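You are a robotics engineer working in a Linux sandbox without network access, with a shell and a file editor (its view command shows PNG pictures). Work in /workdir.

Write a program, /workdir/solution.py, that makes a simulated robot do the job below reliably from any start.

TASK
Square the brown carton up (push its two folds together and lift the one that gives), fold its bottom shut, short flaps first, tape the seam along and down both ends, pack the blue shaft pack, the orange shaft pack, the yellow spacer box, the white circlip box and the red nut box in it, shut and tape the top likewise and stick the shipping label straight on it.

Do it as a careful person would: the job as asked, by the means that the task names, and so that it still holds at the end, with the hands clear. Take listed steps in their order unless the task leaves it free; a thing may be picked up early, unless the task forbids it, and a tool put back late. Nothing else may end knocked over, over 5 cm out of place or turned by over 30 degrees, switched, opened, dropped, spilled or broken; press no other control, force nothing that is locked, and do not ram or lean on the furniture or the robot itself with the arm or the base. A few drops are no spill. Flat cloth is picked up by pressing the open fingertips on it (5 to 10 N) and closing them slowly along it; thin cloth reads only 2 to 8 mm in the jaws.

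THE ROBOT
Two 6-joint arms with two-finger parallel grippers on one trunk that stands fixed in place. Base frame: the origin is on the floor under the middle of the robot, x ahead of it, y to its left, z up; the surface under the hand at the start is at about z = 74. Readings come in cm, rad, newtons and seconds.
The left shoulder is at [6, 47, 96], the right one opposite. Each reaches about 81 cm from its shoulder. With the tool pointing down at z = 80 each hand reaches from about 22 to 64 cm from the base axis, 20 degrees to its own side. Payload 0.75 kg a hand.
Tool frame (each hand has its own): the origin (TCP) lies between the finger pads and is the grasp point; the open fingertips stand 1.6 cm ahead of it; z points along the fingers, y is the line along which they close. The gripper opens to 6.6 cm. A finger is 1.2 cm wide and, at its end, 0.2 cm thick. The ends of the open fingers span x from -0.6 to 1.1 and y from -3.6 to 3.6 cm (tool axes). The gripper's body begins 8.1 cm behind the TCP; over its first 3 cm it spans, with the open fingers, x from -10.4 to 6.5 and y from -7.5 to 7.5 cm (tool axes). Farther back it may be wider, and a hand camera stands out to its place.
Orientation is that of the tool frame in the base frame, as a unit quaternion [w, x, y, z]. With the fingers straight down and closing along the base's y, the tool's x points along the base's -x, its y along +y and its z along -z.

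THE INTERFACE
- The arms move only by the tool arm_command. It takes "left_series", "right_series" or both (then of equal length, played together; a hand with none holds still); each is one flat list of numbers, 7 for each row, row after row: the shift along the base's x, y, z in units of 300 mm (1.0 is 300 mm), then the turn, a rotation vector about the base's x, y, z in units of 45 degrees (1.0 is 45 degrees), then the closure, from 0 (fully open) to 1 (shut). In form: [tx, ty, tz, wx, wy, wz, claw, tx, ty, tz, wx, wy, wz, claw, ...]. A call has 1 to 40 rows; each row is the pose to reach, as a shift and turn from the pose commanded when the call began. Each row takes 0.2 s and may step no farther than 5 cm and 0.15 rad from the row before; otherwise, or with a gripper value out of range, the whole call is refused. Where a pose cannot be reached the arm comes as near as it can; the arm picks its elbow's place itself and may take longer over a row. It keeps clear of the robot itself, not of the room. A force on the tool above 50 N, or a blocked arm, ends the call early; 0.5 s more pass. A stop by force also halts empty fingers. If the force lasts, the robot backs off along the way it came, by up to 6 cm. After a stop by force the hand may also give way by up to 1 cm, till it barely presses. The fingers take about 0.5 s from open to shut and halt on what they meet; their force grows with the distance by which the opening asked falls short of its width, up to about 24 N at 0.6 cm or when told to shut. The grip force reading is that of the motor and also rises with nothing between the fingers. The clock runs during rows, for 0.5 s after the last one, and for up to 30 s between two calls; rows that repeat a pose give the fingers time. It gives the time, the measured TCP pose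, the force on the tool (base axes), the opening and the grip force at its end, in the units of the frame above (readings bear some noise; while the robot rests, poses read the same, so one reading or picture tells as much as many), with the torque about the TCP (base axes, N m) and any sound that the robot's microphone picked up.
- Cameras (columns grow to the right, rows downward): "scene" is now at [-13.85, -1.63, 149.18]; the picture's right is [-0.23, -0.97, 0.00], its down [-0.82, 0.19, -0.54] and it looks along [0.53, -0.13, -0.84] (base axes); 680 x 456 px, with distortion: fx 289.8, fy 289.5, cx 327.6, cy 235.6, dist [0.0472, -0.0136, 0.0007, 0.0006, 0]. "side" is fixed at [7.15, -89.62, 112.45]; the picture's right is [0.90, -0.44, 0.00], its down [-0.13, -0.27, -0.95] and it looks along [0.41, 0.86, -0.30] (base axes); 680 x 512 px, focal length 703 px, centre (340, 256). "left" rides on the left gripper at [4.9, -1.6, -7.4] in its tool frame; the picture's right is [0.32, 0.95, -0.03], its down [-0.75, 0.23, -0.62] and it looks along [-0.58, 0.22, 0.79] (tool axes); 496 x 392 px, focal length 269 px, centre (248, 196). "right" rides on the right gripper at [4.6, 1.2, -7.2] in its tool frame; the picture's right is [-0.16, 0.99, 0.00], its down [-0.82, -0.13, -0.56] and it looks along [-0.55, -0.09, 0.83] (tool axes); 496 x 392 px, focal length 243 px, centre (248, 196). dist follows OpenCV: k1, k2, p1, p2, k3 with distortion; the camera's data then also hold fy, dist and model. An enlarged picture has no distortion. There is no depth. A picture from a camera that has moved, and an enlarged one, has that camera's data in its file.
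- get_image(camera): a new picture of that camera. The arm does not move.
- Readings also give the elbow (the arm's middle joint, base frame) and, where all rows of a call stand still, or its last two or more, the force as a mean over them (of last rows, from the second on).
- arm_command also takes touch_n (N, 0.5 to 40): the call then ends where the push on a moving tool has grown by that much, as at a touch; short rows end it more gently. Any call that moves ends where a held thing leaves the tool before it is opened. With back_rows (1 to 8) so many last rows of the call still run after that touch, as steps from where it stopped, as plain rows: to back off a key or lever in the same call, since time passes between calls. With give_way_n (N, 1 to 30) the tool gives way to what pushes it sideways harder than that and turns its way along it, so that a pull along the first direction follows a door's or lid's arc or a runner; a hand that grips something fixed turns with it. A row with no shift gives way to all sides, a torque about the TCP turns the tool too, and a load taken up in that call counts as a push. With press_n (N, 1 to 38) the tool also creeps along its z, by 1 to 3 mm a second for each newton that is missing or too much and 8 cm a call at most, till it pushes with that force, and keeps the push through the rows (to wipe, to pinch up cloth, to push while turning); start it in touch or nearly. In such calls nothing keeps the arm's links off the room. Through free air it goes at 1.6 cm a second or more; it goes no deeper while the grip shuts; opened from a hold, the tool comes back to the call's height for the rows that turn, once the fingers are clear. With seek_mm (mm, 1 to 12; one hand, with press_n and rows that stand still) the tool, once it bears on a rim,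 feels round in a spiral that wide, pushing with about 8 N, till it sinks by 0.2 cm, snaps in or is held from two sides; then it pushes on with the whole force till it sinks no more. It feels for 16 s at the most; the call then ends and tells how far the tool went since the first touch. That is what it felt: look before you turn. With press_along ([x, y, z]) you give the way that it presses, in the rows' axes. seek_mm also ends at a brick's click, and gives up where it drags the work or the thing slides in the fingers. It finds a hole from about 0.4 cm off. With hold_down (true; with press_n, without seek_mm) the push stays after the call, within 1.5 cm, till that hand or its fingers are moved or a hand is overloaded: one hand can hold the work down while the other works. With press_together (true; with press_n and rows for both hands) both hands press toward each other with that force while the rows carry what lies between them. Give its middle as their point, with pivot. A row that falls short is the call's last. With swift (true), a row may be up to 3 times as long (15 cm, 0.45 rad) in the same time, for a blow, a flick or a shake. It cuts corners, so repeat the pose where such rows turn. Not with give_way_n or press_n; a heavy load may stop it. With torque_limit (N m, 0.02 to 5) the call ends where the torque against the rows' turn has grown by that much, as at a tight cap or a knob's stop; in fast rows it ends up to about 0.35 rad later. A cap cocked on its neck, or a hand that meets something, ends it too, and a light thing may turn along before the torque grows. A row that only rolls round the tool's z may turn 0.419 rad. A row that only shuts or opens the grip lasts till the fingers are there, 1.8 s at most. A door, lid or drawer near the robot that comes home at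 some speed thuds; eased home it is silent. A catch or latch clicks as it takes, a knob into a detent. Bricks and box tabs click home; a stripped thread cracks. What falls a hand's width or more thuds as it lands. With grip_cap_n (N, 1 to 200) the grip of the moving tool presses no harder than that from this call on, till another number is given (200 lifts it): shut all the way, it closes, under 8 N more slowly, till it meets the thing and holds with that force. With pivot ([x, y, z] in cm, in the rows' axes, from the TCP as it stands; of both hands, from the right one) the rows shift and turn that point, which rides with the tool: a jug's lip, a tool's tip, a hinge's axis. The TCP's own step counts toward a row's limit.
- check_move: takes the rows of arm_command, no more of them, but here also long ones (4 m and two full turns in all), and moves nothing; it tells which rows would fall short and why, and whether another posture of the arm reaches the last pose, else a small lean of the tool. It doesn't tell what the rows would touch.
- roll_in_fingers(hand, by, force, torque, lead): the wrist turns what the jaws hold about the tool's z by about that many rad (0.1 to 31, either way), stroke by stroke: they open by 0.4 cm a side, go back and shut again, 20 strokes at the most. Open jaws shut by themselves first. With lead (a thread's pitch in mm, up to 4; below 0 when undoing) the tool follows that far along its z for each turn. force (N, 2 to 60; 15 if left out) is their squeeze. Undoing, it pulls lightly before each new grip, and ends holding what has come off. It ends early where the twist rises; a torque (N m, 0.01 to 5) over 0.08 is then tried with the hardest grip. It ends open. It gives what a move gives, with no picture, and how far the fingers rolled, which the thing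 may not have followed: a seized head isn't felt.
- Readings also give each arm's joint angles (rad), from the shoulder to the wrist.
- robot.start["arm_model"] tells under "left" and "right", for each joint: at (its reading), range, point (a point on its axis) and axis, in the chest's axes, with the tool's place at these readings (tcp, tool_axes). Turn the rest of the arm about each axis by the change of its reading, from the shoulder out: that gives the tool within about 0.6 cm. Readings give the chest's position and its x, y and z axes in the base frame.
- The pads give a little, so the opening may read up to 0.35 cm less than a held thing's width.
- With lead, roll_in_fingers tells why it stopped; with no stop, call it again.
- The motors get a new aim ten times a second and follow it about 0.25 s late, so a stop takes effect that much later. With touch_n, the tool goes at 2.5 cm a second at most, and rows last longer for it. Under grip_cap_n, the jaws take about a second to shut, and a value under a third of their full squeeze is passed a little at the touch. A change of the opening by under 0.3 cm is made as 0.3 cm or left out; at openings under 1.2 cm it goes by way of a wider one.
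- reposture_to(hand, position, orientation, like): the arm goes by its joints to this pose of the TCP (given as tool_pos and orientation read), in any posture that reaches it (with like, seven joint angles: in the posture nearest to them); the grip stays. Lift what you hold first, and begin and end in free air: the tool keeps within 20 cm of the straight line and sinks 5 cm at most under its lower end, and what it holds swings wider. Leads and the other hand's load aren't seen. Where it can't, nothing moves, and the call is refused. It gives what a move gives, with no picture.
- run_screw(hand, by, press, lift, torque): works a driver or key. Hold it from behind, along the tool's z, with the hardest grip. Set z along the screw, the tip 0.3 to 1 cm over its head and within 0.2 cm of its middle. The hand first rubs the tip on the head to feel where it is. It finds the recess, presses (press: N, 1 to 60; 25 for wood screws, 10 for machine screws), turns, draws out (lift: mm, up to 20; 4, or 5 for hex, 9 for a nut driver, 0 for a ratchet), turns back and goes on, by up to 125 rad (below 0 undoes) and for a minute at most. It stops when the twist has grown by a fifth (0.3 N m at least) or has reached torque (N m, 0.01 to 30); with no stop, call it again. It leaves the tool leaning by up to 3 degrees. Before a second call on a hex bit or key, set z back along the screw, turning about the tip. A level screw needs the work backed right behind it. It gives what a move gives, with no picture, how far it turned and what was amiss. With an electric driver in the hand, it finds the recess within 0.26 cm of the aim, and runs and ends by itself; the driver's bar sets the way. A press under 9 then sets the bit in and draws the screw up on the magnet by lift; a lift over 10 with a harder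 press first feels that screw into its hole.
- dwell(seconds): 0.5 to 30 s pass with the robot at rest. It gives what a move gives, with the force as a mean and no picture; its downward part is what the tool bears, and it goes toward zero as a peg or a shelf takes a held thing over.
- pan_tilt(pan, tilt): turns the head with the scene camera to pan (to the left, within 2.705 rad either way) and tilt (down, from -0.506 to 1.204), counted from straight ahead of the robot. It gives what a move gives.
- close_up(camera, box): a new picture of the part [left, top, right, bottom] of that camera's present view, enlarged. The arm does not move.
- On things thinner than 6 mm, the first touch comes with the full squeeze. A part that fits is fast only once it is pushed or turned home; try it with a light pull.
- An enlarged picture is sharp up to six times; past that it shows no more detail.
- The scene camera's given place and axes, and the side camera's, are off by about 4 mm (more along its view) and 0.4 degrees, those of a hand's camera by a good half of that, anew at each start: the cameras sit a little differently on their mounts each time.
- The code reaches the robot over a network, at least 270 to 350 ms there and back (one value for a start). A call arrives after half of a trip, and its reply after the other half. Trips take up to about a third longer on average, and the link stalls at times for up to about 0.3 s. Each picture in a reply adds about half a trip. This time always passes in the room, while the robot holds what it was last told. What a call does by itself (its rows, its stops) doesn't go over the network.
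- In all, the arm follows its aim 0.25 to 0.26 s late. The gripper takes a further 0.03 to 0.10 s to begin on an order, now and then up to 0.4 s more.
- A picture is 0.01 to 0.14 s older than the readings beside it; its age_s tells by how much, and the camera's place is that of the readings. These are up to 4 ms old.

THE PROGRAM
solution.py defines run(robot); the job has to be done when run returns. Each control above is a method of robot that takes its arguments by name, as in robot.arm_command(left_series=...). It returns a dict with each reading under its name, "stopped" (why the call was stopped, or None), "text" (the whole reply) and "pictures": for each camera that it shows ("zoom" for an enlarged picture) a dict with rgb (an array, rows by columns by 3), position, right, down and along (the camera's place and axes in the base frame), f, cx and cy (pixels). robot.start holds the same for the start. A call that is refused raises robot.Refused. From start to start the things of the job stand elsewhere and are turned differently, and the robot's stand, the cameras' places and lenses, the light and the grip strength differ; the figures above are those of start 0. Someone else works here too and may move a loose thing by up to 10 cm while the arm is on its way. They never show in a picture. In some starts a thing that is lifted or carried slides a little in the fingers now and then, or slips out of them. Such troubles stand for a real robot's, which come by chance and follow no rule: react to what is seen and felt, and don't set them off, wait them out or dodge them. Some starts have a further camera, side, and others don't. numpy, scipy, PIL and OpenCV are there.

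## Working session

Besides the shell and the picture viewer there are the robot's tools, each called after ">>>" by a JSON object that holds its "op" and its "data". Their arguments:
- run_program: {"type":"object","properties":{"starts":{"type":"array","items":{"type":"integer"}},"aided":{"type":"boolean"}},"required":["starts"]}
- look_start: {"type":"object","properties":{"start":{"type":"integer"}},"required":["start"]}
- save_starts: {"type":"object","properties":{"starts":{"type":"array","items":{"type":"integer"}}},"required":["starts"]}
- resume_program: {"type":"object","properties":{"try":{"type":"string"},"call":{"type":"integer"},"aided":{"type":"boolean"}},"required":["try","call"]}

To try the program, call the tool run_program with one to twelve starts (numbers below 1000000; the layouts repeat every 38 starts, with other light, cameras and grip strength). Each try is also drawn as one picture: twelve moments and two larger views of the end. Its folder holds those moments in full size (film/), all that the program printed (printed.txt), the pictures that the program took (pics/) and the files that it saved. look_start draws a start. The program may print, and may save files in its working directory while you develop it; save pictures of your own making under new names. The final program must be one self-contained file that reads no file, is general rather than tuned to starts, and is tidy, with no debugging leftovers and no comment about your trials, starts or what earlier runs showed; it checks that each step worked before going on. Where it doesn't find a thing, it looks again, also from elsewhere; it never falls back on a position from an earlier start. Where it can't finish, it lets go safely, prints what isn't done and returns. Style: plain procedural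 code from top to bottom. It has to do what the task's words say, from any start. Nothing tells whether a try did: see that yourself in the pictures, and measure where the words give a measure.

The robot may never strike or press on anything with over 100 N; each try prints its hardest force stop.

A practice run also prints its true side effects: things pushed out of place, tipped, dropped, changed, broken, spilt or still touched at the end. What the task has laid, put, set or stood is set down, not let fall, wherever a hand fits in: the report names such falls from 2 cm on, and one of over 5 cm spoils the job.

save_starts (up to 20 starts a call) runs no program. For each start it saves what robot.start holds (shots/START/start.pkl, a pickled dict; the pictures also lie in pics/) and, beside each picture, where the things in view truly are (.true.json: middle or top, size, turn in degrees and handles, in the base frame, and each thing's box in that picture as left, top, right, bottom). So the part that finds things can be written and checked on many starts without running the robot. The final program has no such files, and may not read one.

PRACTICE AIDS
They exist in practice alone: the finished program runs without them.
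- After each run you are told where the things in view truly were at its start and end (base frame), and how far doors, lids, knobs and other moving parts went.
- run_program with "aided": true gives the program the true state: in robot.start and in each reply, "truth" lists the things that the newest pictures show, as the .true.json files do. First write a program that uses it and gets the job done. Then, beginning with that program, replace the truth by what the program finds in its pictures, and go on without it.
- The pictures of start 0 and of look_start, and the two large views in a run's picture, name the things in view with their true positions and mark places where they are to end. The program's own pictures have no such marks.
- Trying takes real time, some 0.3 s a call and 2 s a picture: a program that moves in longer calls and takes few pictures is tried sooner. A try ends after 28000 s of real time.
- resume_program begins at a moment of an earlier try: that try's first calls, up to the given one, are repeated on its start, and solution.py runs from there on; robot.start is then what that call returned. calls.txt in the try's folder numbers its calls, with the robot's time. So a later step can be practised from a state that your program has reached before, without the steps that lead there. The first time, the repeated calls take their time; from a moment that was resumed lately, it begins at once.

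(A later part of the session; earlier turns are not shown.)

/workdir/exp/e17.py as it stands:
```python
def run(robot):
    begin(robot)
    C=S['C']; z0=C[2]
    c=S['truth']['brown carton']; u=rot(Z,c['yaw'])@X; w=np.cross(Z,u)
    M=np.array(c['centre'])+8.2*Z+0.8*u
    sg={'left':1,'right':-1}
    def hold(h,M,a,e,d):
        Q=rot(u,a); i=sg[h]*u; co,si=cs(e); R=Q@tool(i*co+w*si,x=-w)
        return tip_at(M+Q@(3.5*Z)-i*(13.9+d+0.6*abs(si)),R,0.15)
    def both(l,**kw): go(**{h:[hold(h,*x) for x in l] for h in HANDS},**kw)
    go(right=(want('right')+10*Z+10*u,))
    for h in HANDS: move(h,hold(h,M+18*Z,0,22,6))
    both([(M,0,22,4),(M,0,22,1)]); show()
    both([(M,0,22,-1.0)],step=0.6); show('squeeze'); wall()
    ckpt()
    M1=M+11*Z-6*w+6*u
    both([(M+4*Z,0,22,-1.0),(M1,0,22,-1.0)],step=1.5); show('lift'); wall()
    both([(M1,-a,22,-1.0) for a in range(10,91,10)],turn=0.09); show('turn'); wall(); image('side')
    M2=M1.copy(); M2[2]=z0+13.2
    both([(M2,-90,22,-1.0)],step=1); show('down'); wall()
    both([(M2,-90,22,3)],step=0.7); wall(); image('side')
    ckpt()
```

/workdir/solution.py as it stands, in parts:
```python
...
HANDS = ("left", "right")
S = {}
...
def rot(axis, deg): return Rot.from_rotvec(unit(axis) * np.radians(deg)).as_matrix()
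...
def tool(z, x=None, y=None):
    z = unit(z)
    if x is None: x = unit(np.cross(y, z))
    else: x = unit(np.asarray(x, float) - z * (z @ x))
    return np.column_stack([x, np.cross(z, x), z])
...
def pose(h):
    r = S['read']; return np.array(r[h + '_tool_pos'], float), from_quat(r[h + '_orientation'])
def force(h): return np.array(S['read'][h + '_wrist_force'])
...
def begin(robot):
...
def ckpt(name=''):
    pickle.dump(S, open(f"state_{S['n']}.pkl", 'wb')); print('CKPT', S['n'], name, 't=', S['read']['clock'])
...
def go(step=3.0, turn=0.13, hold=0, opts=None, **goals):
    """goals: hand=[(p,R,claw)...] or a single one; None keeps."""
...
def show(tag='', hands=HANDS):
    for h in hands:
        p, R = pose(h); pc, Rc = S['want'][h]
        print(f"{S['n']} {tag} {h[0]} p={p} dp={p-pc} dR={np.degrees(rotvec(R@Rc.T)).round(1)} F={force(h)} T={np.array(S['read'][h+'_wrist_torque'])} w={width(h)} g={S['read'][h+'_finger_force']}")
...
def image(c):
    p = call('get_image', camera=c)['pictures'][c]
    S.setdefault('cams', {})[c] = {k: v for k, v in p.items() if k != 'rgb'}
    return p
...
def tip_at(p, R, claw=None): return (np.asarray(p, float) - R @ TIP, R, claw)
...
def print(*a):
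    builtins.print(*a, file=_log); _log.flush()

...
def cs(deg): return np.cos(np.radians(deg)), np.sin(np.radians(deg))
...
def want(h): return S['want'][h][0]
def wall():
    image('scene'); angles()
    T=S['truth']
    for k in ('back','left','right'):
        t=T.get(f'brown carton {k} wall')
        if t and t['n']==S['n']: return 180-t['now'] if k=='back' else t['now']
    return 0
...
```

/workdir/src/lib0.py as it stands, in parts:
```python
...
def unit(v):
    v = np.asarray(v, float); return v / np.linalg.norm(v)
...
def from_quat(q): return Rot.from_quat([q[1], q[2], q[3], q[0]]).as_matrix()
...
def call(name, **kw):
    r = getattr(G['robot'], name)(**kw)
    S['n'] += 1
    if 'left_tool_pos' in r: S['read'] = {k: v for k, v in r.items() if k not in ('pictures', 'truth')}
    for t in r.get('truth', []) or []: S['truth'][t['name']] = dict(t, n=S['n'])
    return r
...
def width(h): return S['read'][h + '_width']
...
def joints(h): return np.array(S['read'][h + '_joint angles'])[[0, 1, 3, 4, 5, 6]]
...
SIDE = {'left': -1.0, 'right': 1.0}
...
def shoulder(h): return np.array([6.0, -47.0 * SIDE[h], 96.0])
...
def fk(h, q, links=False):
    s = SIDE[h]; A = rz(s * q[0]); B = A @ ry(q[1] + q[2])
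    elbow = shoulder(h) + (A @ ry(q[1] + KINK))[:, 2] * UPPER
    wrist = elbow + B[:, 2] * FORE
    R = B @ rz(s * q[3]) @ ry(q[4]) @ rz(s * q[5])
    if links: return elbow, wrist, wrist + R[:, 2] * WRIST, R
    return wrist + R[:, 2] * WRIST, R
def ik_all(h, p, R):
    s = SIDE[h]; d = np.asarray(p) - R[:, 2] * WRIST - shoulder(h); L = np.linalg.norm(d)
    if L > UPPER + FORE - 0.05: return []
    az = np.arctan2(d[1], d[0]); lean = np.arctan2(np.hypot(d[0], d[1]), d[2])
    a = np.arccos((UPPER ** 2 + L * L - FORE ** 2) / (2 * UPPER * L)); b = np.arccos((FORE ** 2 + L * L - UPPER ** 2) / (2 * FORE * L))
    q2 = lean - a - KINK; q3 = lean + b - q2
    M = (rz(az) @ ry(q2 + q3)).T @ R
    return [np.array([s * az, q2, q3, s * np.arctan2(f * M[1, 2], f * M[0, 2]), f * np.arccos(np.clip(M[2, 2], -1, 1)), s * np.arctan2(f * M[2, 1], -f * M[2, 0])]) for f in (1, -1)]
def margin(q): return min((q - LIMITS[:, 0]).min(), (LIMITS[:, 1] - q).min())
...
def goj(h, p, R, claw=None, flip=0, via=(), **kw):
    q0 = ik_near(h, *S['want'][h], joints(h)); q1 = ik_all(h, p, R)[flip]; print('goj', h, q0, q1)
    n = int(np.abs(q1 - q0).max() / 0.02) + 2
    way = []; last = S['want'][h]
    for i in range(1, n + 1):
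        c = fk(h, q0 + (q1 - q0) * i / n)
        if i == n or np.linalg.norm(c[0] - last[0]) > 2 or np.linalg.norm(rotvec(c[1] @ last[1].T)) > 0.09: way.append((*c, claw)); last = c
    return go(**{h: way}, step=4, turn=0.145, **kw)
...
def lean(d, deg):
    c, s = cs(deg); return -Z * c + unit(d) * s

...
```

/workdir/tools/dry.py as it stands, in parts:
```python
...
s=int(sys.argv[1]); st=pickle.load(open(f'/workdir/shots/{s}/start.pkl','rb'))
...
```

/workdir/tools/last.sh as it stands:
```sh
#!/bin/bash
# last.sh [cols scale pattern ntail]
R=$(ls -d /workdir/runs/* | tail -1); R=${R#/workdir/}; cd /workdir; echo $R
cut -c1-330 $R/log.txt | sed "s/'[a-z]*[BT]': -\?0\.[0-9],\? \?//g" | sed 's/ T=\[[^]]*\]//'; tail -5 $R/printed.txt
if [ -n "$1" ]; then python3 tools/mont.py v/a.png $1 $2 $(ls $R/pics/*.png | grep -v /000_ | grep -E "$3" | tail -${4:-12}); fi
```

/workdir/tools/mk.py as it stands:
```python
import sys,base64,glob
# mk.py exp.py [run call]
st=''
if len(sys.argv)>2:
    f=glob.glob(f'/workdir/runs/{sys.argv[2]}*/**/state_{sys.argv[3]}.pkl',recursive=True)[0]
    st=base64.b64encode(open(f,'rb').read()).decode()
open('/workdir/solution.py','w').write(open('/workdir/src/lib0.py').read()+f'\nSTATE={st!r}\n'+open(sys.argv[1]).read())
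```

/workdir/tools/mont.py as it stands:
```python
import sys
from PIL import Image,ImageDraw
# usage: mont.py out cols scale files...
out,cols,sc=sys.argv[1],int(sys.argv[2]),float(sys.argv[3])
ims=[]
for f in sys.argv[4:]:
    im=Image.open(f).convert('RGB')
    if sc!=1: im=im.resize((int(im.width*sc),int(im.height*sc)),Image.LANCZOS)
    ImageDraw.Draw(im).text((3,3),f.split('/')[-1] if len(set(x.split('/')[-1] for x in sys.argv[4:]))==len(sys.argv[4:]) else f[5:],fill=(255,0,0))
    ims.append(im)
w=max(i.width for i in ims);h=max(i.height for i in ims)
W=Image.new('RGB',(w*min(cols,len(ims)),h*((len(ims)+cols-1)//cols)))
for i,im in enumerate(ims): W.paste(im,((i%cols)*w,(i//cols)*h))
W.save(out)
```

View /workdir/v/a.png

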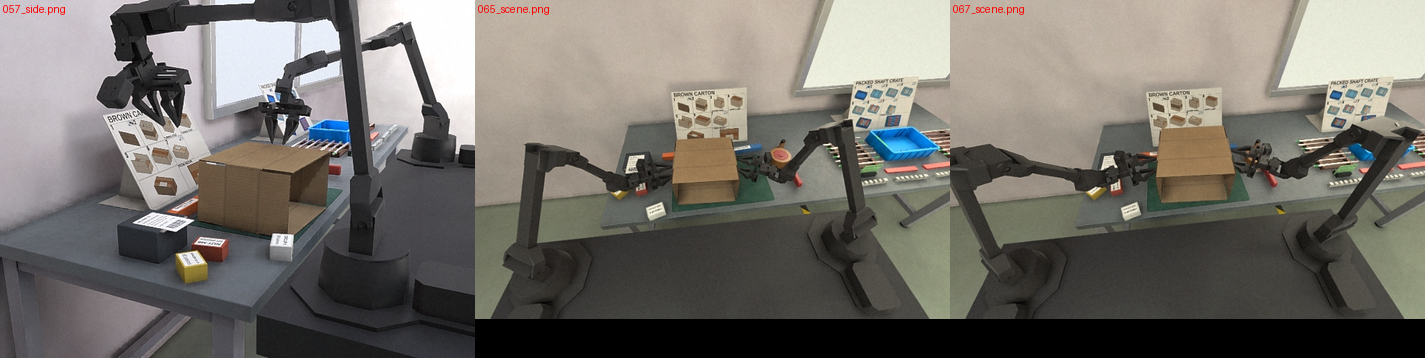

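```bash
cd /workdir && sed -i "s/move(h,hold(h,M+18\*Z,0,22,6))/move(h,hold(h,M+18*Z,0,22,6),0)/; s/-1\.0)/-0.4)/g; s/both(\[(M,0,22,4),(M,0,22,1)\]); show()/both([(M,0,22,4),(M,0,22,1)]); show(); image('scene'); [zoom('scene',tip(h),7) for h in HANDS]/; s/show('squeeze'); wall()/show('squeeze'); wall(); [zoom('scene',tip(h),7) for h in HANDS]/" exp/e17.py; python3 tools/mk.py exp/e17.py 018 42; python3 tools/dry.py 20 && grep goj /tmp/dry/log.txt
```

```text
dry ok
goj left [-0.07  0.16  1.44  0.56  1.6   1.46] [ 0.26  0.18  2.15  2.    1.15 -0.85]
goj right [0.46 0.19 1.45 0.35 1.33 2.01] [ 0.18  0.06  2.33  2.05  1.16 -0.92]
```

>>> {"op": "resume_program", "data": {"try": "018_start20", "call": 42, "aided": true}}

```text
start 20: the program ran to its end; ended at 103 s after 21 calls; force stops 0; side effects: ct carton left top is still touched; ct carton front bottom is still touched; picture: runs/021_start20/film.png
truly, at the start (base frame, cm): brown carton middle [44.3, -0.7, 74.1], turned -92.0 degrees; blue shaft pack middle [64.3, -24.6, 75.1], turned -84.0 degrees; brown carton inside top [39.8, -0.5, 82.2], turned -92.0 degrees; orange shaft pack middle [63.7, 7.4, 75.1], turned -90.0 degrees; yellow spacer box middle [42.9, 37.6, 75.4], turned 138.0 degrees; white circlip box middle [30.3, 18.5, 75.4], turned 103.0 degrees; red nut box middle [43.8, 28.4, 75.4], turned 12.0 degrees; shipping label middle [54.1, 31.2, 81.2], turned -89.0 degrees; brown carton left bottom flap middle [35.8, 5.2, 74.7], turned to 0.0 degrees (shut 90.0, open 0.0); label feeder middle [56.7, 31.2, 77.4], turned -89.0 degrees; brown carton left wall middle [44.5, 4.8, 74.7], turned to 2.0 degrees (shut 90.0, open 0.0); brown carton front bottom flap middle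 [35.2, -0.3, 74.1], turned to 0.0 degrees (shut 90.0, open 0.0); brown carton back bottom flap middle [34.6, -16.3, 75.0], turned to 0.0 degrees (shut 90.0, open 0.0); brown carton left top flap middle [53.2, 4.5, 74.7], turned to 0.0 degrees (shut 90.0, open 0.0); brown carton back wall middle [43.7, -16.6, 75.0], turned to 178.0 degrees (shut 90.0, open 0.0); brown carton front top flap middle [53.4, -1.0, 74.1], turned to 0.0 degrees (shut 90.0, open 0.0)
truly, at the end (base frame, cm): brown carton middle [30.0, -0.8, 79.4], turned -67.0 degrees; blue shaft pack middle [64.3, -24.6, 75.1], turned -84.0 degrees; orange shaft pack middle [63.7, 7.4, 75.1], turned -90.0 degrees; yellow spacer box middle [42.9, 37.6, 75.4], turned 138.0 degrees; white circlip box middle [29.9, 20.1, 75.4], turned 108.0 degrees; red nut box middle [43.8, 28.4, 75.4], turned 12.0 degrees; shipping label middle [54.1, 31.2, 81.2], turned -89.0 degrees; brown carton left top flap middle [36.4, 11.3, 81.4], turned to -0.8 degrees (shut 90.0, open 0.0); brown carton right bottom flap middle [32.7, -20.1, 88.9], turned to 0.0 degrees (shut 90.0, open 0.0); brown carton right wall middle [39.9, -17.0, 85.0], turned to 50.3 degrees (shut 90.0, open 0.0); brown carton left wall middle [29.2, 8.1, 85.2], turned to 50.3 degrees (shut 90.0, open 0.0); brown carton front top flap middle [37.6, 2.4, 75.6], turned to 3.3 degrees (shut 90.0, open 0.0); brown carton right top flap middle [47.1, -13.9, 81.1], turned to 0.2 degrees (shut 90.0, open 0.0); brown carton back top flap middle [46.7, -4.8, 86.8], turned to 0.0 degrees (shut 90.0, open 0.0); brown carton back wall middle [39.2, -8.0, 90.8], turned to 129.7 degrees (shut 90.0, open 0.0); brown carton back bottom flap middle [31.6, -11.2, 94.8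], turned to 0.0 degrees (shut 90.0, open 0.0)
truly, parts that move: brown carton left bottom flap turns from 90 (shut) to 0 (open) degrees: 0 at the start, 0 to 1.2 on the way, 0.7 at the end; brown carton left wall turns from 90 (shut) to 0 (open) degrees: 2 at the start, 2 to 89.3 on the way, 50.3 at the end; brown carton front bottom flap turns from 90 (shut) to 0 (open) degrees: 0 at the start, 0 to 0.1 on the way, 0.1 at the end; brown carton back bottom flap turns from 90 (shut) to 0 (open) degrees: 0 at the start, 0 to 0 on the way, 0 at the end; brown carton left top flap turns from 90 (shut) to 0 (open) degrees: 0 at the start, -0.8 to 0 on the way, -0.8 at the end; brown carton back wall turns from 90 (shut) to 0 (open) degrees: 178 at the start, 90.7 to 178 on the way, 129.7 at the end; brown carton front top flap turns from 90 (shut) to 0 (open) degrees: 0 at the start, 0 to 3.6 on the way, 3.3 at the end; brown carton right wall turns from 90 (shut) to 0 (open) degrees: 85.7 at the start, 42.3 to 89.3 on the way, 50.3 at the end
```

```bash
cd /workdir && tools/last.sh 3 0.7 'side|zoom' 6
```

```text
runs/021_start20
goj left [-0.07  0.16  1.44  0.56  1.6   1.46] [ 0.26  0.18  2.15  2.    1.15 -0.85]
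goj right [0.46 0.19 1.45 0.35 1.33 2.01] [ 0.18  0.06  2.33  2.05  1.16 -0.92]
46  l p=[44.35 14.8  85.72] dp=[ 0.18  0.2  -0.08] dR=[0.1 0.3 0.1] F=[-6.5  6.   6.2] w=5.55 g=0.1
46  r p=[ 42.65 -18.97  85.79] dp=[ 0.23 -0.21 -0.01] dR=[ 0.2  0.1 -0.3] F=[-6.2 -4.   6.9] w=5.64 g=0.2
50 squeeze l p=[45.35 14.54 85.71] dp=[ 1.26  1.34 -0.09] dR=[0.1 0.4 2.3] F=[-6.7 18.4  7.6] w=5.62 g=0.4
50 squeeze r p=[ 43.8  -18.76  85.84] dp=[ 1.31 -1.4   0.04] dR=[ 0.5  0.8 -2.9] F=[ -6.2 -17.6   8.1] w=5.67 g=0.7
51  carton [44.9, -2.8, 74.1] -92.0 0  {'backwall': 90.7, 'leftB': 1.2, 'leftwall': 89.3, 'rightwall': 89.3}
CKPT 53  t= 85.4
54 lift l p=[39.36  9.02 96.4 ] dp=[ 1.57  1.5  -0.4 ] dR=[0.2 1.4 2.8] F=[ 7.2 14.2 -8.6] w=5.58 g=0.0
54 lift r p=[ 37.3  -24.16  96.97] dp=[ 1.12 -1.12  0.17] dR=[ 0.6  0.6 -3.1] F=[  6.4 -13.9  -8.1] w=5.63 g=0.1
55  carton [38.8, -8.3, 84.9] -93.0 1  {'backwall': 91.8, 'leftB': 1.2, 'leftwall': 88.2, 'rightwall': 88.2}
56 turn l p=[41.82  7.48 93.82] dp=[0.17 0.16 0.15] dR=[ 0.4 -0.3  0.1] F=[-8.3  5.1  3.2] w=5.59 g=0.1
56 turn r p=[ 40.02 -23.39  93.53] dp=[-0.03 -0.15 -0.14] dR=[-0.3 -0.3 -0.1] F=[-8.8 -1.4  1.9] w=5.63 g=0.0
57  carton [29.6, -5.4, 80.2] -77.0 25  {'backwall': 110.3, 'leftB': 1.2, 'leftwall': 69.7, 'rightwall': 69.7}
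59 down l p=[41.8   7.62 87.38] dp=[ 0.15  0.3  -0.09] dR=[0.2 0.4 0.3] F=[0.5 0.1 3.7] w=5.6 g=0.1
59 down r p=[ 40.07 -23.43  87.26] dp=[ 0.02 -0.19 -0.21] dR=[-0.1  0.3 -0.4] F=[ 0.5 -1.6  3.9] w=5.63 g=0.0
60  carton [29.7, -1.1, 79.4] -68.0 26  {'backwall': 137.7, 'frontT': 3.6, 'leftwall': 42.3, 'rightwall': 42.3}
62  carton [30.0, -0.8, 79.4] -67.0 26  {'backwall': 129.7, 'frontT': 3.3, 'leftwall': 50.3, 'rightwall': 50.3}
CKPT 63  t= 102.0
```

View /workdir/v/a.png

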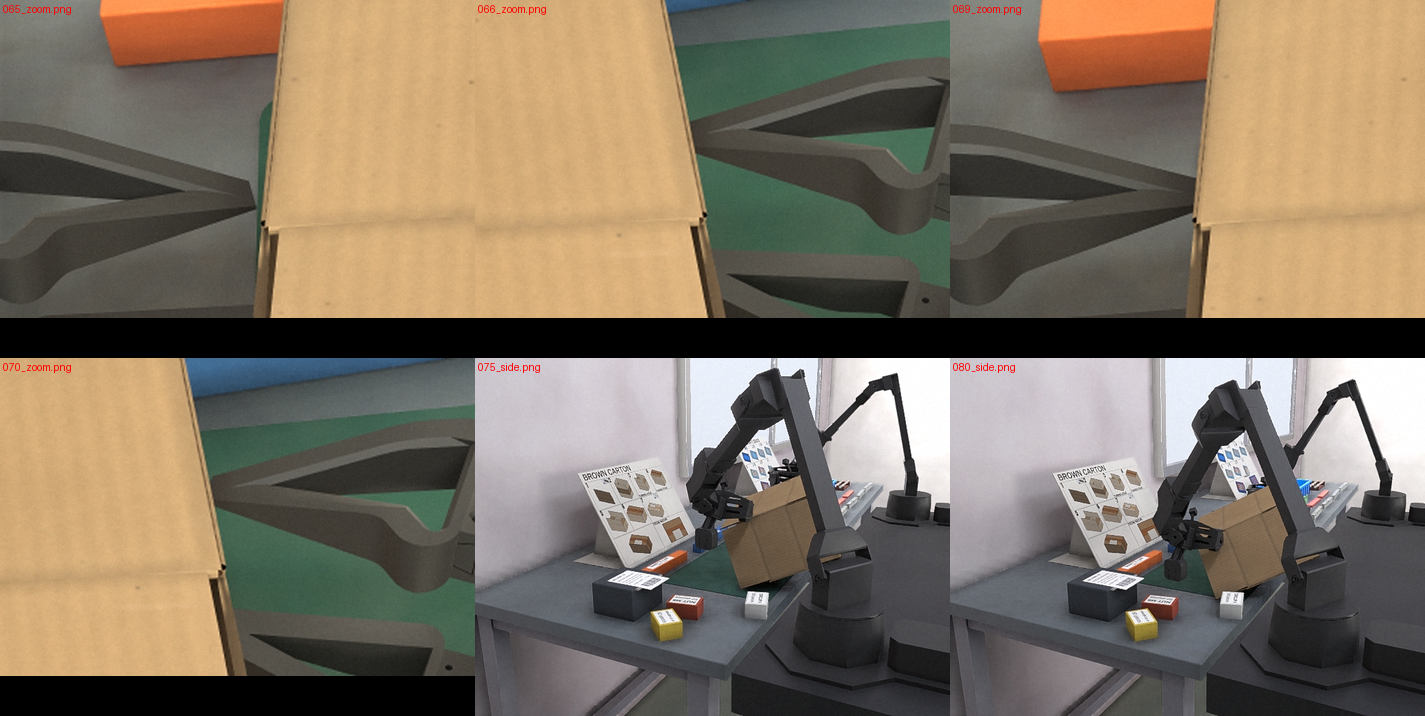

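```bash
cd /workdir && cat > exp/e18.py <<'EOF'
def run(robot):
    begin(robot)
    C=S['C']; z0=C[2]
    u=rot(Z,-93)@X; w=np.cross(Z,u)
    M=np.array([43.7,-1.3,74.1])+8.2*Z+0.8*u
    sg={'left':1,'right':-1}
    def hold(h,M,a,e,d):
        Q=rot(u,a); i=sg[h]*u; co,si=cs(e); R=Q@tool(i*co+w*si,x=-w)
        return tip_at(M+Q@(3.5*Z)-i*(13.9+d+0.6*abs(si)),R,0.15)
    def both(l,**kw): go(**{h:[hold(h,*x) for x in l] for h in HANDS},**kw)
    def sq(): return sum(-(pose(h)[0]-want(h))@u*sg[h] for h in HANDS)/2
    M1=M+11*Z-6*w+6*u
    d=-0.6
    for a in range(15,91,15):
        both([(M1,-a,22,d)],turn=0.09); s=sq(); print(a,'d',round(d,2),'sq',s.round(2),'contact',(d+s).round(2),'F',force('left'),force('right'),pose('left')[0]-want('left'),pose('right')[0]-want('right')); wall()
        d-=np.clip(1.4-s,-0.5,0.5)
    image('side')
    M2=M1.copy(); M2[2]=z0+13.2
    both([(M2,-90,22,d)],step=1); show('down'); wall()
    both([(M2,-90,22,3)],step=0.7); wall(); image('side')
    ckpt()
EOF
python3 tools/mk.py exp/e18.py 021 53; sed -i "s/^    d=-0.6/    d=-0.6; both([(M+4*Z,0,22,d),(M1,0,22,d)],step=1.5)/" solution.py exp/e18.py; python3 tools/dry.py 20
```

```text
dry ok
```

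>>> {"op": "resume_program", "data": {"try": "021_start20", "call": 53, "aided": true}}

```text
start 20: the program ran to its end; ended at 111 s after 19 calls; force stops 0; side effects: ct carton front bottom is still touched; ct carton left top is still touched; picture: runs/022_start20/film.png
truly, at the start (base frame, cm): brown carton middle [44.3, -0.7, 74.1], turned -92.0 degrees; blue shaft pack middle [64.3, -24.6, 75.1], turned -84.0 degrees; brown carton inside top [39.8, -0.5, 82.2], turned -92.0 degrees; orange shaft pack middle [63.7, 7.4, 75.1], turned -90.0 degrees; yellow spacer box middle [42.9, 37.6, 75.4], turned 138.0 degrees; white circlip box middle [30.3, 18.5, 75.4], turned 103.0 degrees; red nut box middle [43.8, 28.4, 75.4], turned 12.0 degrees; shipping label middle [54.1, 31.2, 81.2], turned -89.0 degrees; brown carton left bottom flap middle [35.8, 5.2, 74.7], turned to 0.0 degrees (shut 90.0, open 0.0); label feeder middle [56.7, 31.2, 77.4], turned -89.0 degrees; brown carton left wall middle [44.5, 4.8, 74.7], turned to 2.0 degrees (shut 90.0, open 0.0); brown carton front bottom flap middle [35.2, -0.3, 74.1], turned to 0.0 degrees (shut 90.0, open 0.0); brown carton back bottom flap middle [34.6, -16.3, 75.0], turned to 0.0 degrees (shut 90.0, open 0.0); brown carton left top flap middle [53.2, 4.5, 74.7], turned to 0.0 degrees (shut 90.0, open 0.0); brown carton back wall middle [43.7, -16.6, 75.0], turned to 178.0 degrees (shut 90.0, open 0.0); brown carton front top flap middle [53.4, -1.0, 74.1], turned to 0.0 degrees (shut 90.0, open 0.0)
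truly, at the end (base frame, cm): brown carton middle [29.6, 1.6, 80.6], turned -49.0 degrees; blue shaft pack middle [64.3, -24.6, 75.1], turned -84.0 degrees; brown carton inside top [29.9, 1.9, 89.9], turned -49.0 degrees; orange shaft pack middle [63.7, 7.4, 75.1], turned -90.0 degrees; yellow spacer box middle [42.9, 37.6, 75.4], turned 138.0 degrees; white circlip box middle [28.4, 23.4, 75.4], turned 101.0 degrees; red nut box middle [43.8, 28.4, 75.4], turned 12.0 degrees; shipping label middle [54.1, 31.2, 81.2], turned -89.0 degrees; brown carton right bottom flap middle [38.8, -16.7, 89.3], turned to 0.8 degrees (shut 90.0, open 0.0); brown carton left top flap middle [32.6, 13.8, 80.5], turned to -0.9 degrees (shut 90.0, open 0.0); brown carton front top flap middle [35.6, 6.8, 76.0], turned to 2.8 degrees (shut 90.0, open 0.0); brown carton back top flap middle [47.8, 0.5, 84.4], turned to 0.1 degrees (shut 90.0, open 0.0); brown carton left wall middle [26.9, 8.9, 85.0], turned to 37.4 degrees (shut 90.0, open 0.0); brown carton back wall middle [41.9, -4.6, 89.2], turned to 142.6 degrees (shut 90.0, open 0.0); brown carton right wall middle [44.5, -11.9, 84.7], turned to 37.4 degrees (shut 90.0, open 0.0); brown carton back bottom flap middle [35.9, -9.6, 93.9], turned to 0.0 degrees (shut 90.0, open 0.0)
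truly, parts that move: brown carton left bottom flap turns from 90 (shut) to 0 (open) degrees: 0 at the start, 0 to 1.2 on the way, 1.2 at the end; brown carton left wall turns from 90 (shut) to 0 (open) degrees: 2 at the start, 2 to 89.3 on the way, 37.4 at the end; brown carton front bottom flap turns from 90 (shut) to 0 (open) degrees: 0 at the start, 0 to 0.1 on the way, 0.1 at the end; brown carton back bottom flap turns from 90 (shut) to 0 (open) degrees: 0 at the start, 0 to 0 on the way, 0 at the end; brown carton left top flap turns from 90 (shut) to 0 (open) degrees: 0 at the start, -1.3 to 0 on the way, -0.9 at the end; brown carton back wall turns from 90 (shut) to 0 (open) degrees: 178 at the start, 90.7 to 178 on the way, 142.6 at the end; brown carton front top flap turns from 90 (shut) to 0 (open) degrees: 0 at the start, 0 to 4.5 on the way, 2.8 at the end; brown carton right wall turns from 90 (shut) to 0 (open) degrees: 85.7 at the start, 29.9 to 89.3 on the way, 37.4 at the end
```

```bash
cd /workdir && tools/last.sh 3 0.7 'side|scene' 3
```

```text
runs/022_start20
15 d -0.6 sq 1.48 contact 0.88 F [-3.4 21.  -9.9] [ -3.  -18.9  -8.3] [ 1.57  1.53 -0.58] [ 1.25 -1.41  0.21]
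56  carton [36.8, -8.1, 84.7] -93.0 15  {'backwall': 94.0, 'leftB': 1.2, 'leftwall': 86.0, 'rightwall': 86.0}
30 d -0.52 sq 1.37 contact 0.85 F [-1.9 18.  -8.1] [ -3.1 -16.6  -6.5] [ 1.35  1.44 -0.61] [ 1.04 -1.29  0.13]
58  carton [34.7, -8.0, 85.0] -93.0 29  {'backwall': 94.3, 'leftB': 1.2, 'leftwall': 85.7, 'rightwall': 85.7}
45 d -0.55 sq 0.45 contact -0.1 F [-6.4  5.8  1.4] [-6.9 -2.9  0.2] [ 0.47  0.44 -0.28] [ 0.33 -0.46 -0.08]
60  carton [29.6, -7.8, 81.5] -73.0 27  {'backwall': 106.6, 'leftwall': 73.4, 'rightwall': 73.4}
60 d -1.05 sq 0.26 contact -0.79 F [-5.9  5.3  3.1] [-8.7 -2.2  1.9] [0.29 0.22 0.05] [ 0.16 -0.29 -0.13]
62  carton [29.6, -7.4, 82.1] -72.0 29  {'backwall': 110.9, 'leftwall': 69.1, 'rightwall': 69.1}
75 d -1.55 sq 0.22 contact -1.33 F [-6.7  4.6  4.4] [-8.6 -2.4  1.1] [0.39 0.24 0.19] [ 0.19 -0.2  -0.14]
64  carton [29.9, -7.1, 82.8] -70.0 31  {'backwall': 116.3, 'leftwall': 63.7, 'rightwall': 63.7}
90 d -2.05 sq 0.3 contact -1.75 F [-5.2  4.2  4.7] [-8.7 -2.1  1.5] [0.5  0.31 0.3 ] [ 0.09 -0.27 -0.18]
66  carton [30.1, -6.8, 83.3] -69.0 32  {'backwall': 120.3, 'frontT': 4.5, 'leftwall': 59.7, 'rightwall': 59.7}
68 down l p=[41.62  5.3  87.27] dp=[ 0.08  0.13 -0.2 ] dR=[0.4 0.4 0.3] F=[-6.3  5.1  4.4] w=5.59 g=0.1
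68 down r p=[ 40.1  -21.16  87.29] dp=[-0.06 -0.07 -0.18] dR=[-0.4  0.4 -0.2] F=[-1.5 -2.4  2.6] w=5.63 g=0.0
69  carton [28.6, 0.4, 80.6] -55.0 32  {'backwall': 150.1, 'frontT': 3.2, 'leftT': -1.3, 'leftwall': 29.9, 'rightwall': 29.9}
71  carton [29.6, 1.6, 80.6] -49.0 31  {'backwall': 142.6, 'frontT': 2.8, 'leftwall': 37.4, 'rightwall': 37.4}
CKPT 72  t= 109.9
```

View /workdir/v/a.png

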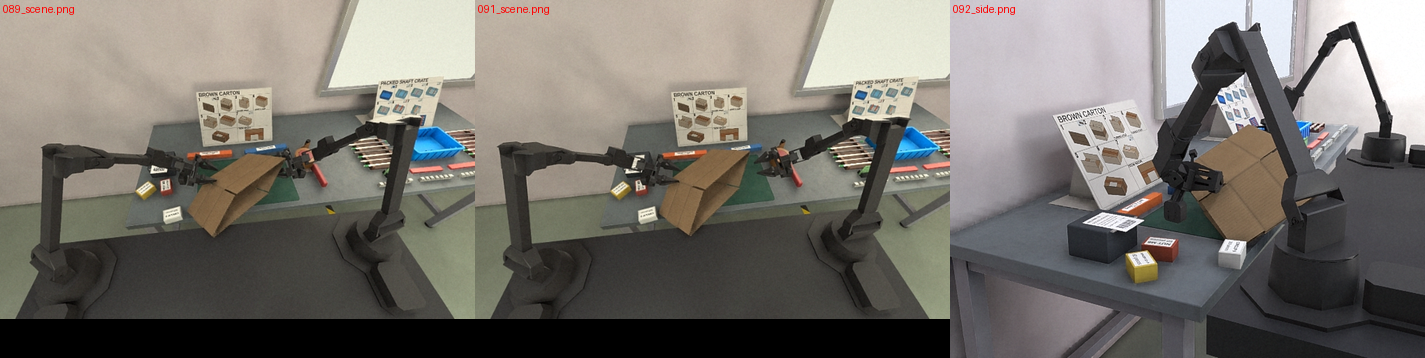

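```bash
cd /workdir && cat > exp/e19.py <<'EOF'
def run(robot):
    begin(robot)
    rng=np.random.default_rng(1); out=open('cal.txt','w')
    call('pan_tilt',pan=-0.1,tilt=0.85); image('scene')
    name=min(('yellow spacer box','white circlip box','red nut box'),key=lambda n:np.linalg.norm(np.array(S['truth'][n]['centre'][:2])-[6,47]))
    go(right=([32,-45,106],))
    z0=S['truth'][name]['centre'][2]
    for h in HANDS:
        t=S['truth'][name]; c=np.array(t['centre']); a=rot(Z,t['yaw'])@X
        if a@(c-shoulder(h))>0: a=-a
        R=tool(-Z,x=a)
        go(**{h:[(c+10*Z,R,0),(c+0.8*Z,R,0)]},step=2); go(**{h:(None,None,1)},opts=dict(grip_cap_n=12)); go(**{h:(c+28*Z,)})
        k=0
        while k<45:
            p=np.array([rng.uniform(28,52),-SIDE[h]*rng.uniform(-5,40),rng.uniform(98,110)]); r=unit((p-shoulder(h))*[1,1,0])
            z=lean(rot(Z,rng.uniform(-90,90))@r,rng.uniform(0,90)); R1=rot(z,rng.uniform(-180,180))@tool(z,x=-r-Z)
            s=ik_all(h,p,R1)
            if not s or margin(s[0])<0.25 or s[0][2]<0.7: continue
            q0=joints(h)
            if np.abs(s[0]-q0).max()>1.8 or min(fk(h,q0+(s[0]-q0)*i/10)[0][2] for i in range(11))<93: continue
            goj(h,p,R1); image(h); t=S['truth'][name]; k+=1
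            if t['n']!=S['n']: image('scene'); t=S['truth'][name]
            builtins.print(json.dumps([h,list(joints(h)),list(pose(h)[0]),S['read'][h+'_orientation'],t['centre'],t['yaw'],t['tilt'],t['n']==S['n'],list(S['way'][h]),width(h)]),file=out,flush=True)
        P=np.array([30,0,z0+1.8]); R=tool(-Z,x=unit([-1,0,0]))
        goj(h,P+25*Z,R); go(**{h:(P,)},step=2); go(**{h:(None,None,0)}); go(**{h:[(P+25*Z,),([32,-SIDE[h]*45,106],)]}); image('scene')
EOF
python3 tools/mk.py exp/e19.py; python3 tools/dry.py 20;  python3 tools/dry.py 3
```

```text
Traceback (most recent call last):
  File "/workdir/tools/dry.py", line 21, in <module>
    m.run(Rb()); print('dry ok')
    ~~~~~^^^^^^
  File "/workdir/solution.py", line 222, in run
    go(**{h:[(c+10*Z,R,0),(c+0.8*Z,R,0)]},step=2); go(**{h:(None,None,1)},opts=dict(grip_cap_n=12)); go(**{h:(c+28*Z,)})
    ~~^^^^^^^^^^^^^^^^^^^^^^^^^^^^^^^^^^^^^^^^^^^
  File "/workdir/solution.py", line 110, in go
    return play(paths, **(opts or {}))
  File "/workdir/solution.py", line 63, in play
    if q1 is None or margin(q1) < 0.02: raise RuntimeError(f'unreachable {h} row {k}/{n} {p} {q1} from {q}')
                                        ^^^^^^^^^^^^^^^^^^^^^^^^^^^^^^^^^^^^^^^^^^^^^^^^^^^^^^^^^^^^^^^^^^^^
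RuntimeError: unreachable right row 27/39 [30.6   7.29 89.04] None from [ 1.13  0.96  0.57  0.    1.61 -0.3 ]
Traceback (most recent call last):
  File "/workdir/tools/dry.py", line 21, in <module>
    m.run(Rb()); print('dry ok')
    ~~~~~^^^^^^
  File "/workdir/solution.py", line 222, in run
    go(**{h:[(c+10*Z,R,0),(c+0.8*Z,R,0)]},step=2); go(**{h:(None,None,1)},opts=dict(grip_cap_n=12)); go(**{h:(c+28*Z,)})
    ~~^^^^^^^^^^^^^^^^^^^^^^^^^^^^^^^^^^^^^^^^^^^
  File "/workdir/solution.py", line 110, in go
    return play(paths, **(opts or {}))
  File "/workdir/solution.py", line 63, in play
    if q1 is None or margin(q1) < 0.02: raise RuntimeError(f'unreachable {h} row {k}/{n} {p} {q1} from {q}')
                                        ^^^^^^^^^^^^^^^^^^^^^^^^^^^^^^^^^^^^^^^^^^^^^^^^^^^^^^^^^^^^^^^^^^^^
RuntimeError: unreachable right row 26/43 [32.    6.37 92.36] None from [1.1  0.96 0.46 0.   1.72 0.21]
```

>>> {"op": "run_program", "data": {"starts": [20,3], "aided": true}}

```text
start 20: the program ran to its end; ended at 464 s after 202 calls; force stops 0; side effects: none; picture: runs/023_start20/film.png
truly, at the start (base frame, cm): brown carton middle [44.3, -0.7, 74.1], turned -92.0 degrees; blue shaft pack middle [64.3, -24.6, 75.1], turned -84.0 degrees; brown carton inside top [39.8, -0.5, 82.2], turned -92.0 degrees; orange shaft pack middle [63.7, 7.4, 75.1], turned -90.0 degrees; yellow spacer box middle [42.9, 37.6, 75.4], turned 138.0 degrees; white circlip box middle [30.3, 18.5, 75.4], turned 103.0 degrees; red nut box middle [43.8, 28.4, 75.4], turned 12.0 degrees; shipping label middle [54.1, 31.2, 81.2], turned -89.0 degrees; brown carton left bottom flap middle [35.8, 5.2, 74.7], turned to 0.0 degrees (shut 90.0, open 0.0);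 label feeder middle [56.7, 31.2, 77.4], turned -89.0 degrees; brown carton left wall middle [44.5, 4.8, 74.7], turned to 2.0 degrees (shut 90.0, open 0.0); brown carton front bottom flap middle [35.2, -0.3, 74.1], turned to 0.0 degrees (shut 90.0, open 0.0); brown carton back bottom flap middle [34.6, -16.3, 75.0], turned to 0.0 degrees (shut 90.0, open 0.0); brown carton left top flap middle [53.2, 4.5, 74.7], turned to 0.0 degrees (shut 90.0, open 0.0); brown carton back wall middle [43.7, -16.6, 75.0], turned to 178.0 degrees (shut 90.0, open 0.0); brown carton front top flap middle [53.4, -1.0, 74.1], turned to 0.0 degrees (shut 90.0, open 0.0)
truly, at the end (base frame, cm): brown carton middle [45.4, -1.0, 74.1], turned -93.0 degrees; blue shaft pack middle [64.3, -24.6, 75.1], turned -84.0 degrees; brown carton inside top [41.0, -0.7, 82.2], turned -93.0 degrees; orange shaft pack middle [63.7, 7.4, 75.1], turned -90.0 degrees; yellow spacer box middle [42.9, 37.6, 75.4], turned 138.0 degrees; white circlip box middle [30.8, 0.2, 76.4], turned -179.0 degrees; red nut box middle [43.8, 28.4, 75.4], turned 12.0 degrees; shipping label middle [54.1, 31.2, 81.2], turned -89.0 degrees; red tape gun middle [50.4, -44.9, 76.6], turned 3.0 degrees; brown carton right bottom flap middle [35.5, -22.0, 74.3], turned to -0.0 degrees (shut 90.0, open 0.0); label feeder middle [56.7, 31.2, 77.4], turned -89.0 degrees; brown carton right wall middle [44.3, -22.5, 74.3], turned to 2.0 degrees (shut 90.0, open 0.0); brown carton back bottom flap middle [35.5, -16.4, 75.0], turned to 0.0 degrees (shut 90.0, open 0.0); brown carton back wall middle [44.6, -16.9, 75.0], turned to 178.0 degrees (shut 90.0, open 0.0)
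truly, parts that move: brown carton left bottom flap turns from 90 (shut) to 0 (open) degrees: 0 at the start, 0 to 0.5 on the way, 0.4 at the end; brown carton left wall turns from 90 (shut) to 0 (open) degrees: 2 at the start, 2 to 2 on the way, 2 at the end; brown carton front bottom flap turns from 90 (shut) to 0 (open) degrees: 0 at the start, 0 to 0 on the way, -0 at the end; brown carton back bottom flap turns from 90 (shut) to 0 (open) degrees: 0 at the start, 0 to 0 on the way, 0 at the end; brown carton left top flap turns from 90 (shut) to 0 (open) degrees: 0 at the start, 0 to 0 on the way, 0 at the end; brown carton back wall turns from 90 (shut) to 0 (open) degrees: 178 at the start, 178 to 178 on the way, 178 at the end; brown carton front top flap turns from 90 (shut) to 0 (open) degrees: 0 at the start, 0 to 0 on the way, 0 at the end; brown carton back top flap turns from 90 (shut) to 0 (open) degrees: 0 at the start, 0 to 0 on the way, 0 at the end

start 3: the program crashed; ended at 100 s after 47 calls; force stops 1, the hardest at 50 N; side effects: ct nuts is still touched; picture: runs/023_start3/film.png
truly, at the start (base frame, cm): brown carton middle [44.3, -4.4, 75.3], turned -93.0 degrees; blue shaft pack middle [66.6, -18.9, 76.3], turned 105.0 degrees; brown carton inside top [39.9, -4.1, 83.4], turned -93.0 degrees; orange shaft pack middle [64.2, 7.1, 76.3], turned 109.0 degrees; yellow spacer box middle [43.3, 18.3, 76.8], turned 49.0 degrees; white circlip box middle [54.3, 20.8, 76.8], turned -101.0 degrees; red nut box middle [32.0, 27.3, 76.8], turned -105.0 degrees; shipping label middle [67.1, 27.7, 82.4], turned -81.0 degrees; brown carton front bottom flap middle [35.2, -3.9, 75.3], turned to 0.0 degrees (shut 90.0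, open 0.0); brown carton left bottom flap middle [35.8, 1.6, 75.9], turned to 0.0 degrees (shut 90.0, open 0.0); brown carton back bottom flap middle [34.4, -19.9, 76.2], turned to 0.0 degrees (shut 90.0, open 0.0); brown carton left wall middle [44.6, 1.1, 75.9], turned to 2.0 degrees (shut 90.0, open 0.0); label feeder middle [69.6, 28.1, 78.6], turned -81.0 degrees; brown carton left top flap middle [53.3, 0.7, 75.9], turned to 0.0 degrees (shut 90.0, open 0.0); brown carton back wall middle [43.6, -20.3, 76.2], turned to 178.0 degrees (shut 90.0, open 0.0); brown carton right bottom flap middle [34.6, -25.4, 75.5], turned to -0.0 degrees (shut 90.0, open 0.0)
truly, at the end (base frame, cm): blue shaft pack middle [66.6, -18.9, 76.3], turned 105.0 degrees; brown carton inside top [39.9, -4.1, 83.4], turned -93.0 degrees; orange shaft pack middle [64.2, 7.1, 76.3], turned 109.0 degrees; yellow spacer box middle [43.3, 18.3, 76.8], turned 49.0 degrees; white circlip box middle [54.3, 20.8, 76.8], turned -101.0 degrees; red nut box middle [49.8, -0.7, 98.5], turned -73.0 degrees; shipping label middle [67.1, 27.7, 82.4], turned -81.0 degrees; brown carton left wall middle [44.6, 1.1, 75.9], turned to 2.0 degrees (shut 90.0, open 0.0); brown carton left top flap middle [53.3, 0.7, 75.9], turned to 0.0 degrees (shut 90.0, open 0.0); brown carton left bottom flap middle [35.8, 1.6, 75.9], turned to 0.0 degrees (shut 90.0, open 0.0); brown carton front bottom flap middle [35.2, -3.9, 75.3], turned to 0.0 degrees (shut 90.0, open 0.0); brown carton back wall middle [43.6, -20.3, 76.2], turned to 178.0 degrees (shut 90.0, open 0.0); brown carton back top flap middle [52.7, -20.8, 76.2], turned to 0.0 degrees (shut 90.0, open 0.0); brown carton back bottom flap middle [34.4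, -19.9, 76.2], turned to 0.0 degrees (shut 90.0, open 0.0); brown carton right top flap middle [52.0, -26.3, 75.5], turned to -0.0 degrees (shut 90.0, open 0.0); brown carton right wall middle [43.3, -25.9, 75.5], turned to 2.0 degrees (shut 90.0, open 0.0)
truly, parts that move: brown carton front bottom flap turns from 90 (shut) to 0 (open) degrees: 0 at the start, 0 to 0 on the way, 0 at the end; brown carton left bottom flap turns from 90 (shut) to 0 (open) degrees: 0 at the start, 0 to 0 on the way, 0 at the end; brown carton back bottom flap turns from 90 (shut) to 0 (open) degrees: 0 at the start, 0 to 0 on the way, 0 at the end; brown carton left wall turns from 90 (shut) to 0 (open) degrees: 2 at the start, 2 to 2 on the way, 2 at the end; brown carton left top flap turns from 90 (shut) to 0 (open) degrees: 0 at the start, 0 to 0 on the way, 0 at the end; brown carton back wall turns from 90 (shut) to 0 (open) degrees: 178 at the start, 178 to 178 on the way, 178 at the end; brown carton right bottom flap turns from 90 (shut) to 0 (open) degrees: -0 at the start, -0 to -0 on the way, -0 at the end; brown carton right wall turns from 90 (shut) to 0 (open) degrees: 2 at the start, 2 to 2 on the way, 2 at the end
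Traceback (most recent call last):
  File "solution.py", line 231, in run
    goj(h,p,R1); image(h); t=S['truth'][name]; k+=1
    ~~~^^^^^^^^
  File "solution.py", line 183, in goj
    return go(**{h: way}, step=4, turn=0.145, **kw)
  File "solution.py", line 110, in go
    return play(paths, **(opts or {}))
  File "solution.py", line 90, in play
    if r['stopped'] and 'its limit' in r['stopped']: raise RuntimeError(r['stopped'])
                                                     ^^^^^^^^^^^^^^^^^^^^^^^^^^^^^^^^
RuntimeError: stopped in row 4 (left hand): the force on the tool passed its limit at 50 N (the readings are from after the stop); the commanded pose is now the measured one
```

```bash
cd /workdir && cat > tools/cal1.py <<'EOF'
import glob,json,os,sys,numpy as np
os.makedirs('/tmp/dry',exist_ok=True); os.chdir('/tmp/dry')
exec(open('/workdir/src/lib0.py').read()); import builtins; print=builtins.print
def jac(h,q,off):
    p,R=fk(h,q); J=np.zeros((3,6))
    for i in range(6):
        d=np.zeros(6); d[i]=1e-5; p1,R1=fk(h,q+d); J[:,i]=(p1+R1@off-p-R@off)/1e-5
    return J
for f in sorted(glob.glob('/workdir/runs/023*/cal.txt')):
    D=[json.loads(l) for l in open(f)]
    for h in HANDS:
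        d=[r for r in D if r[0]==h and r[7] and r[9]>3]
        if len(d)<10: print(f,h,len(d)); continue
        Q=np.array([r[1] for r in d]); P=np.array([r[2] for r in d]); Rs=[from_quat(r[3]) for r in d]; C=np.array([r[4] for r in d]); W=np.array([r[8] for r in d])
        y=(C-P).ravel(); A0=np.vstack(Rs); off=np.linalg.lstsq(A0,y,rcond=None)[0]
        print(f,h,len(d),'off',off,'rms',(y-A0@off).reshape(-1,3).std(0),'mean',(y-A0@off).reshape(-1,3).mean(0),'fk diff',np.abs(np.array([fk(h,q)[0] for q in Q])-P).max(0))
        J=[jac(h,q,off) for q in Q]
        G=[-jac(h,q,np.array([-1,0,-10]))[2] for q in Q]
        A1=np.c_[A0,np.vstack(J)]; A2=np.c_[A1,np.vstack([(j*g)[:,1:5]/10 for j,g in zip(J,G)])]; A3=np.c_[A2,np.vstack([(j*w)[:,:5] for j,w in zip(J,W)])]; A4=np.c_[A2,np.vstack([np.eye(3)]*len(d))]
        for n,A in (('offs',A1),('grav',A2),('way',A3),('base',A4)):
            c=np.linalg.lstsq(np.r_[A,np.eye(A.shape[1])*0.1],np.r_[y,np.zeros(A.shape[1])],rcond=None)[0]; print('  ',n,(y-A@c).reshape(-1,3).std(0),c[:3],np.degrees(c[3:9]),np.degrees(c[9:]))
EOF
python3 tools/cal1.py
```

```text
/workdir/runs/023_start20/cal.txt left 45 off [-0.03 -0.07  0.5 ] rms [0.37 0.6  0.81] mean [ 0.16 -0.62  0.2 ] fk diff [0.07 0.06 0.08]
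   offs [0.18 0.16 0.23] [0.08 0.01 0.74] [ 1.5   0.52 -0.53 -4.27  0.23 -1.28] []
   grav [0.18 0.15 0.22] [0.07 0.02 0.69] [ 1.42  0.65 -1.25 -3.98  0.12 -1.58] [-0.02  0.24 -0.41  0.1 ]
   way [0.17 0.15 0.22] [0.06 0.02 0.69] [ 1.44  0.59 -1.12 -4.1   0.25 -1.47] [ 0.    0.16 -0.1   0.09 -0.05 -0.05  0.02  0.11 -0.12]
   base [0.14 0.12 0.21] [0.06 0.03 0.55] [ 1.36  0.27  0.66 -4.2   0.52 -1.4 ] [ -0.    -0.13  -0.1    0.15  16.4  -24.74   8.82]
/workdir/runs/023_start20/cal.txt right 45 off [-0.45 -0.02  1.28] rms [0.24 0.28 0.44] mean [-0.01  0.02  0.03] fk diff [0.07 0.05 0.1 ]
   offs [0.24 0.27 0.44] [-0.47  0.08  1.39] [ 0.11 -0.32  0.22 -0.35 -0.19 12.7 ] []
   grav [0.22 0.27 0.43] [-0.49  0.08  1.63] [ 0.14 -0.51 -1.26 -0.44 -0.41 11.24] [-0.04  0.48  0.95  1.23]
   way [0.23 0.27 0.41] [-0.49  0.07  1.69] [ 0.13 -0.48 -1.26 -0.46 -0.64  9.98] [-0.1   0.55  1.13  1.21  0.02  0.04 -0.13 -0.03 -0.04]
   base [0.22 0.27 0.43] [-0.49  0.08  1.61] [ 0.31 -0.49 -0.51 -0.41 -0.39 11.28] [-0.04  0.33  1.1   1.27 10.5  -2.9  10.56]
/workdir/runs/023_start3/cal.txt left 19 off [-0.58 -0.13  1.51] rms [0.38 0.36 0.31] mean [0.36 1.09 0.08] fk diff [0.05 0.05 0.08]
   offs [0.12 0.18 0.1 ] [-0.6  -0.02  1.14] [-1.42  0.16 -0.42  1.59  1.79  5.08] []
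   grav [0.11 0.18 0.07] [-0.61 -0.01  1.08] [-1.5   0.36 -1.37  1.83  1.72  4.35] [-0.03  0.29 -0.41  0.14]
   way [0.1  0.18 0.06] [-0.61 -0.01  1.1 ] [-1.47  0.31 -1.49  1.79  1.83  4.73] [-0.01  0.3  -0.3   0.15  0.03  0.02  0.09  0.01 -0.02]
   base [0.04 0.04 0.05] [-0.57 -0.    0.96] [-0.68  0.02  0.17  1.9   2.23  3.23] [-0.02 -0.02  0.01 -0.03 46.86  7.72  4.62]
/workdir/runs/023_start3/cal.txt right 0
```

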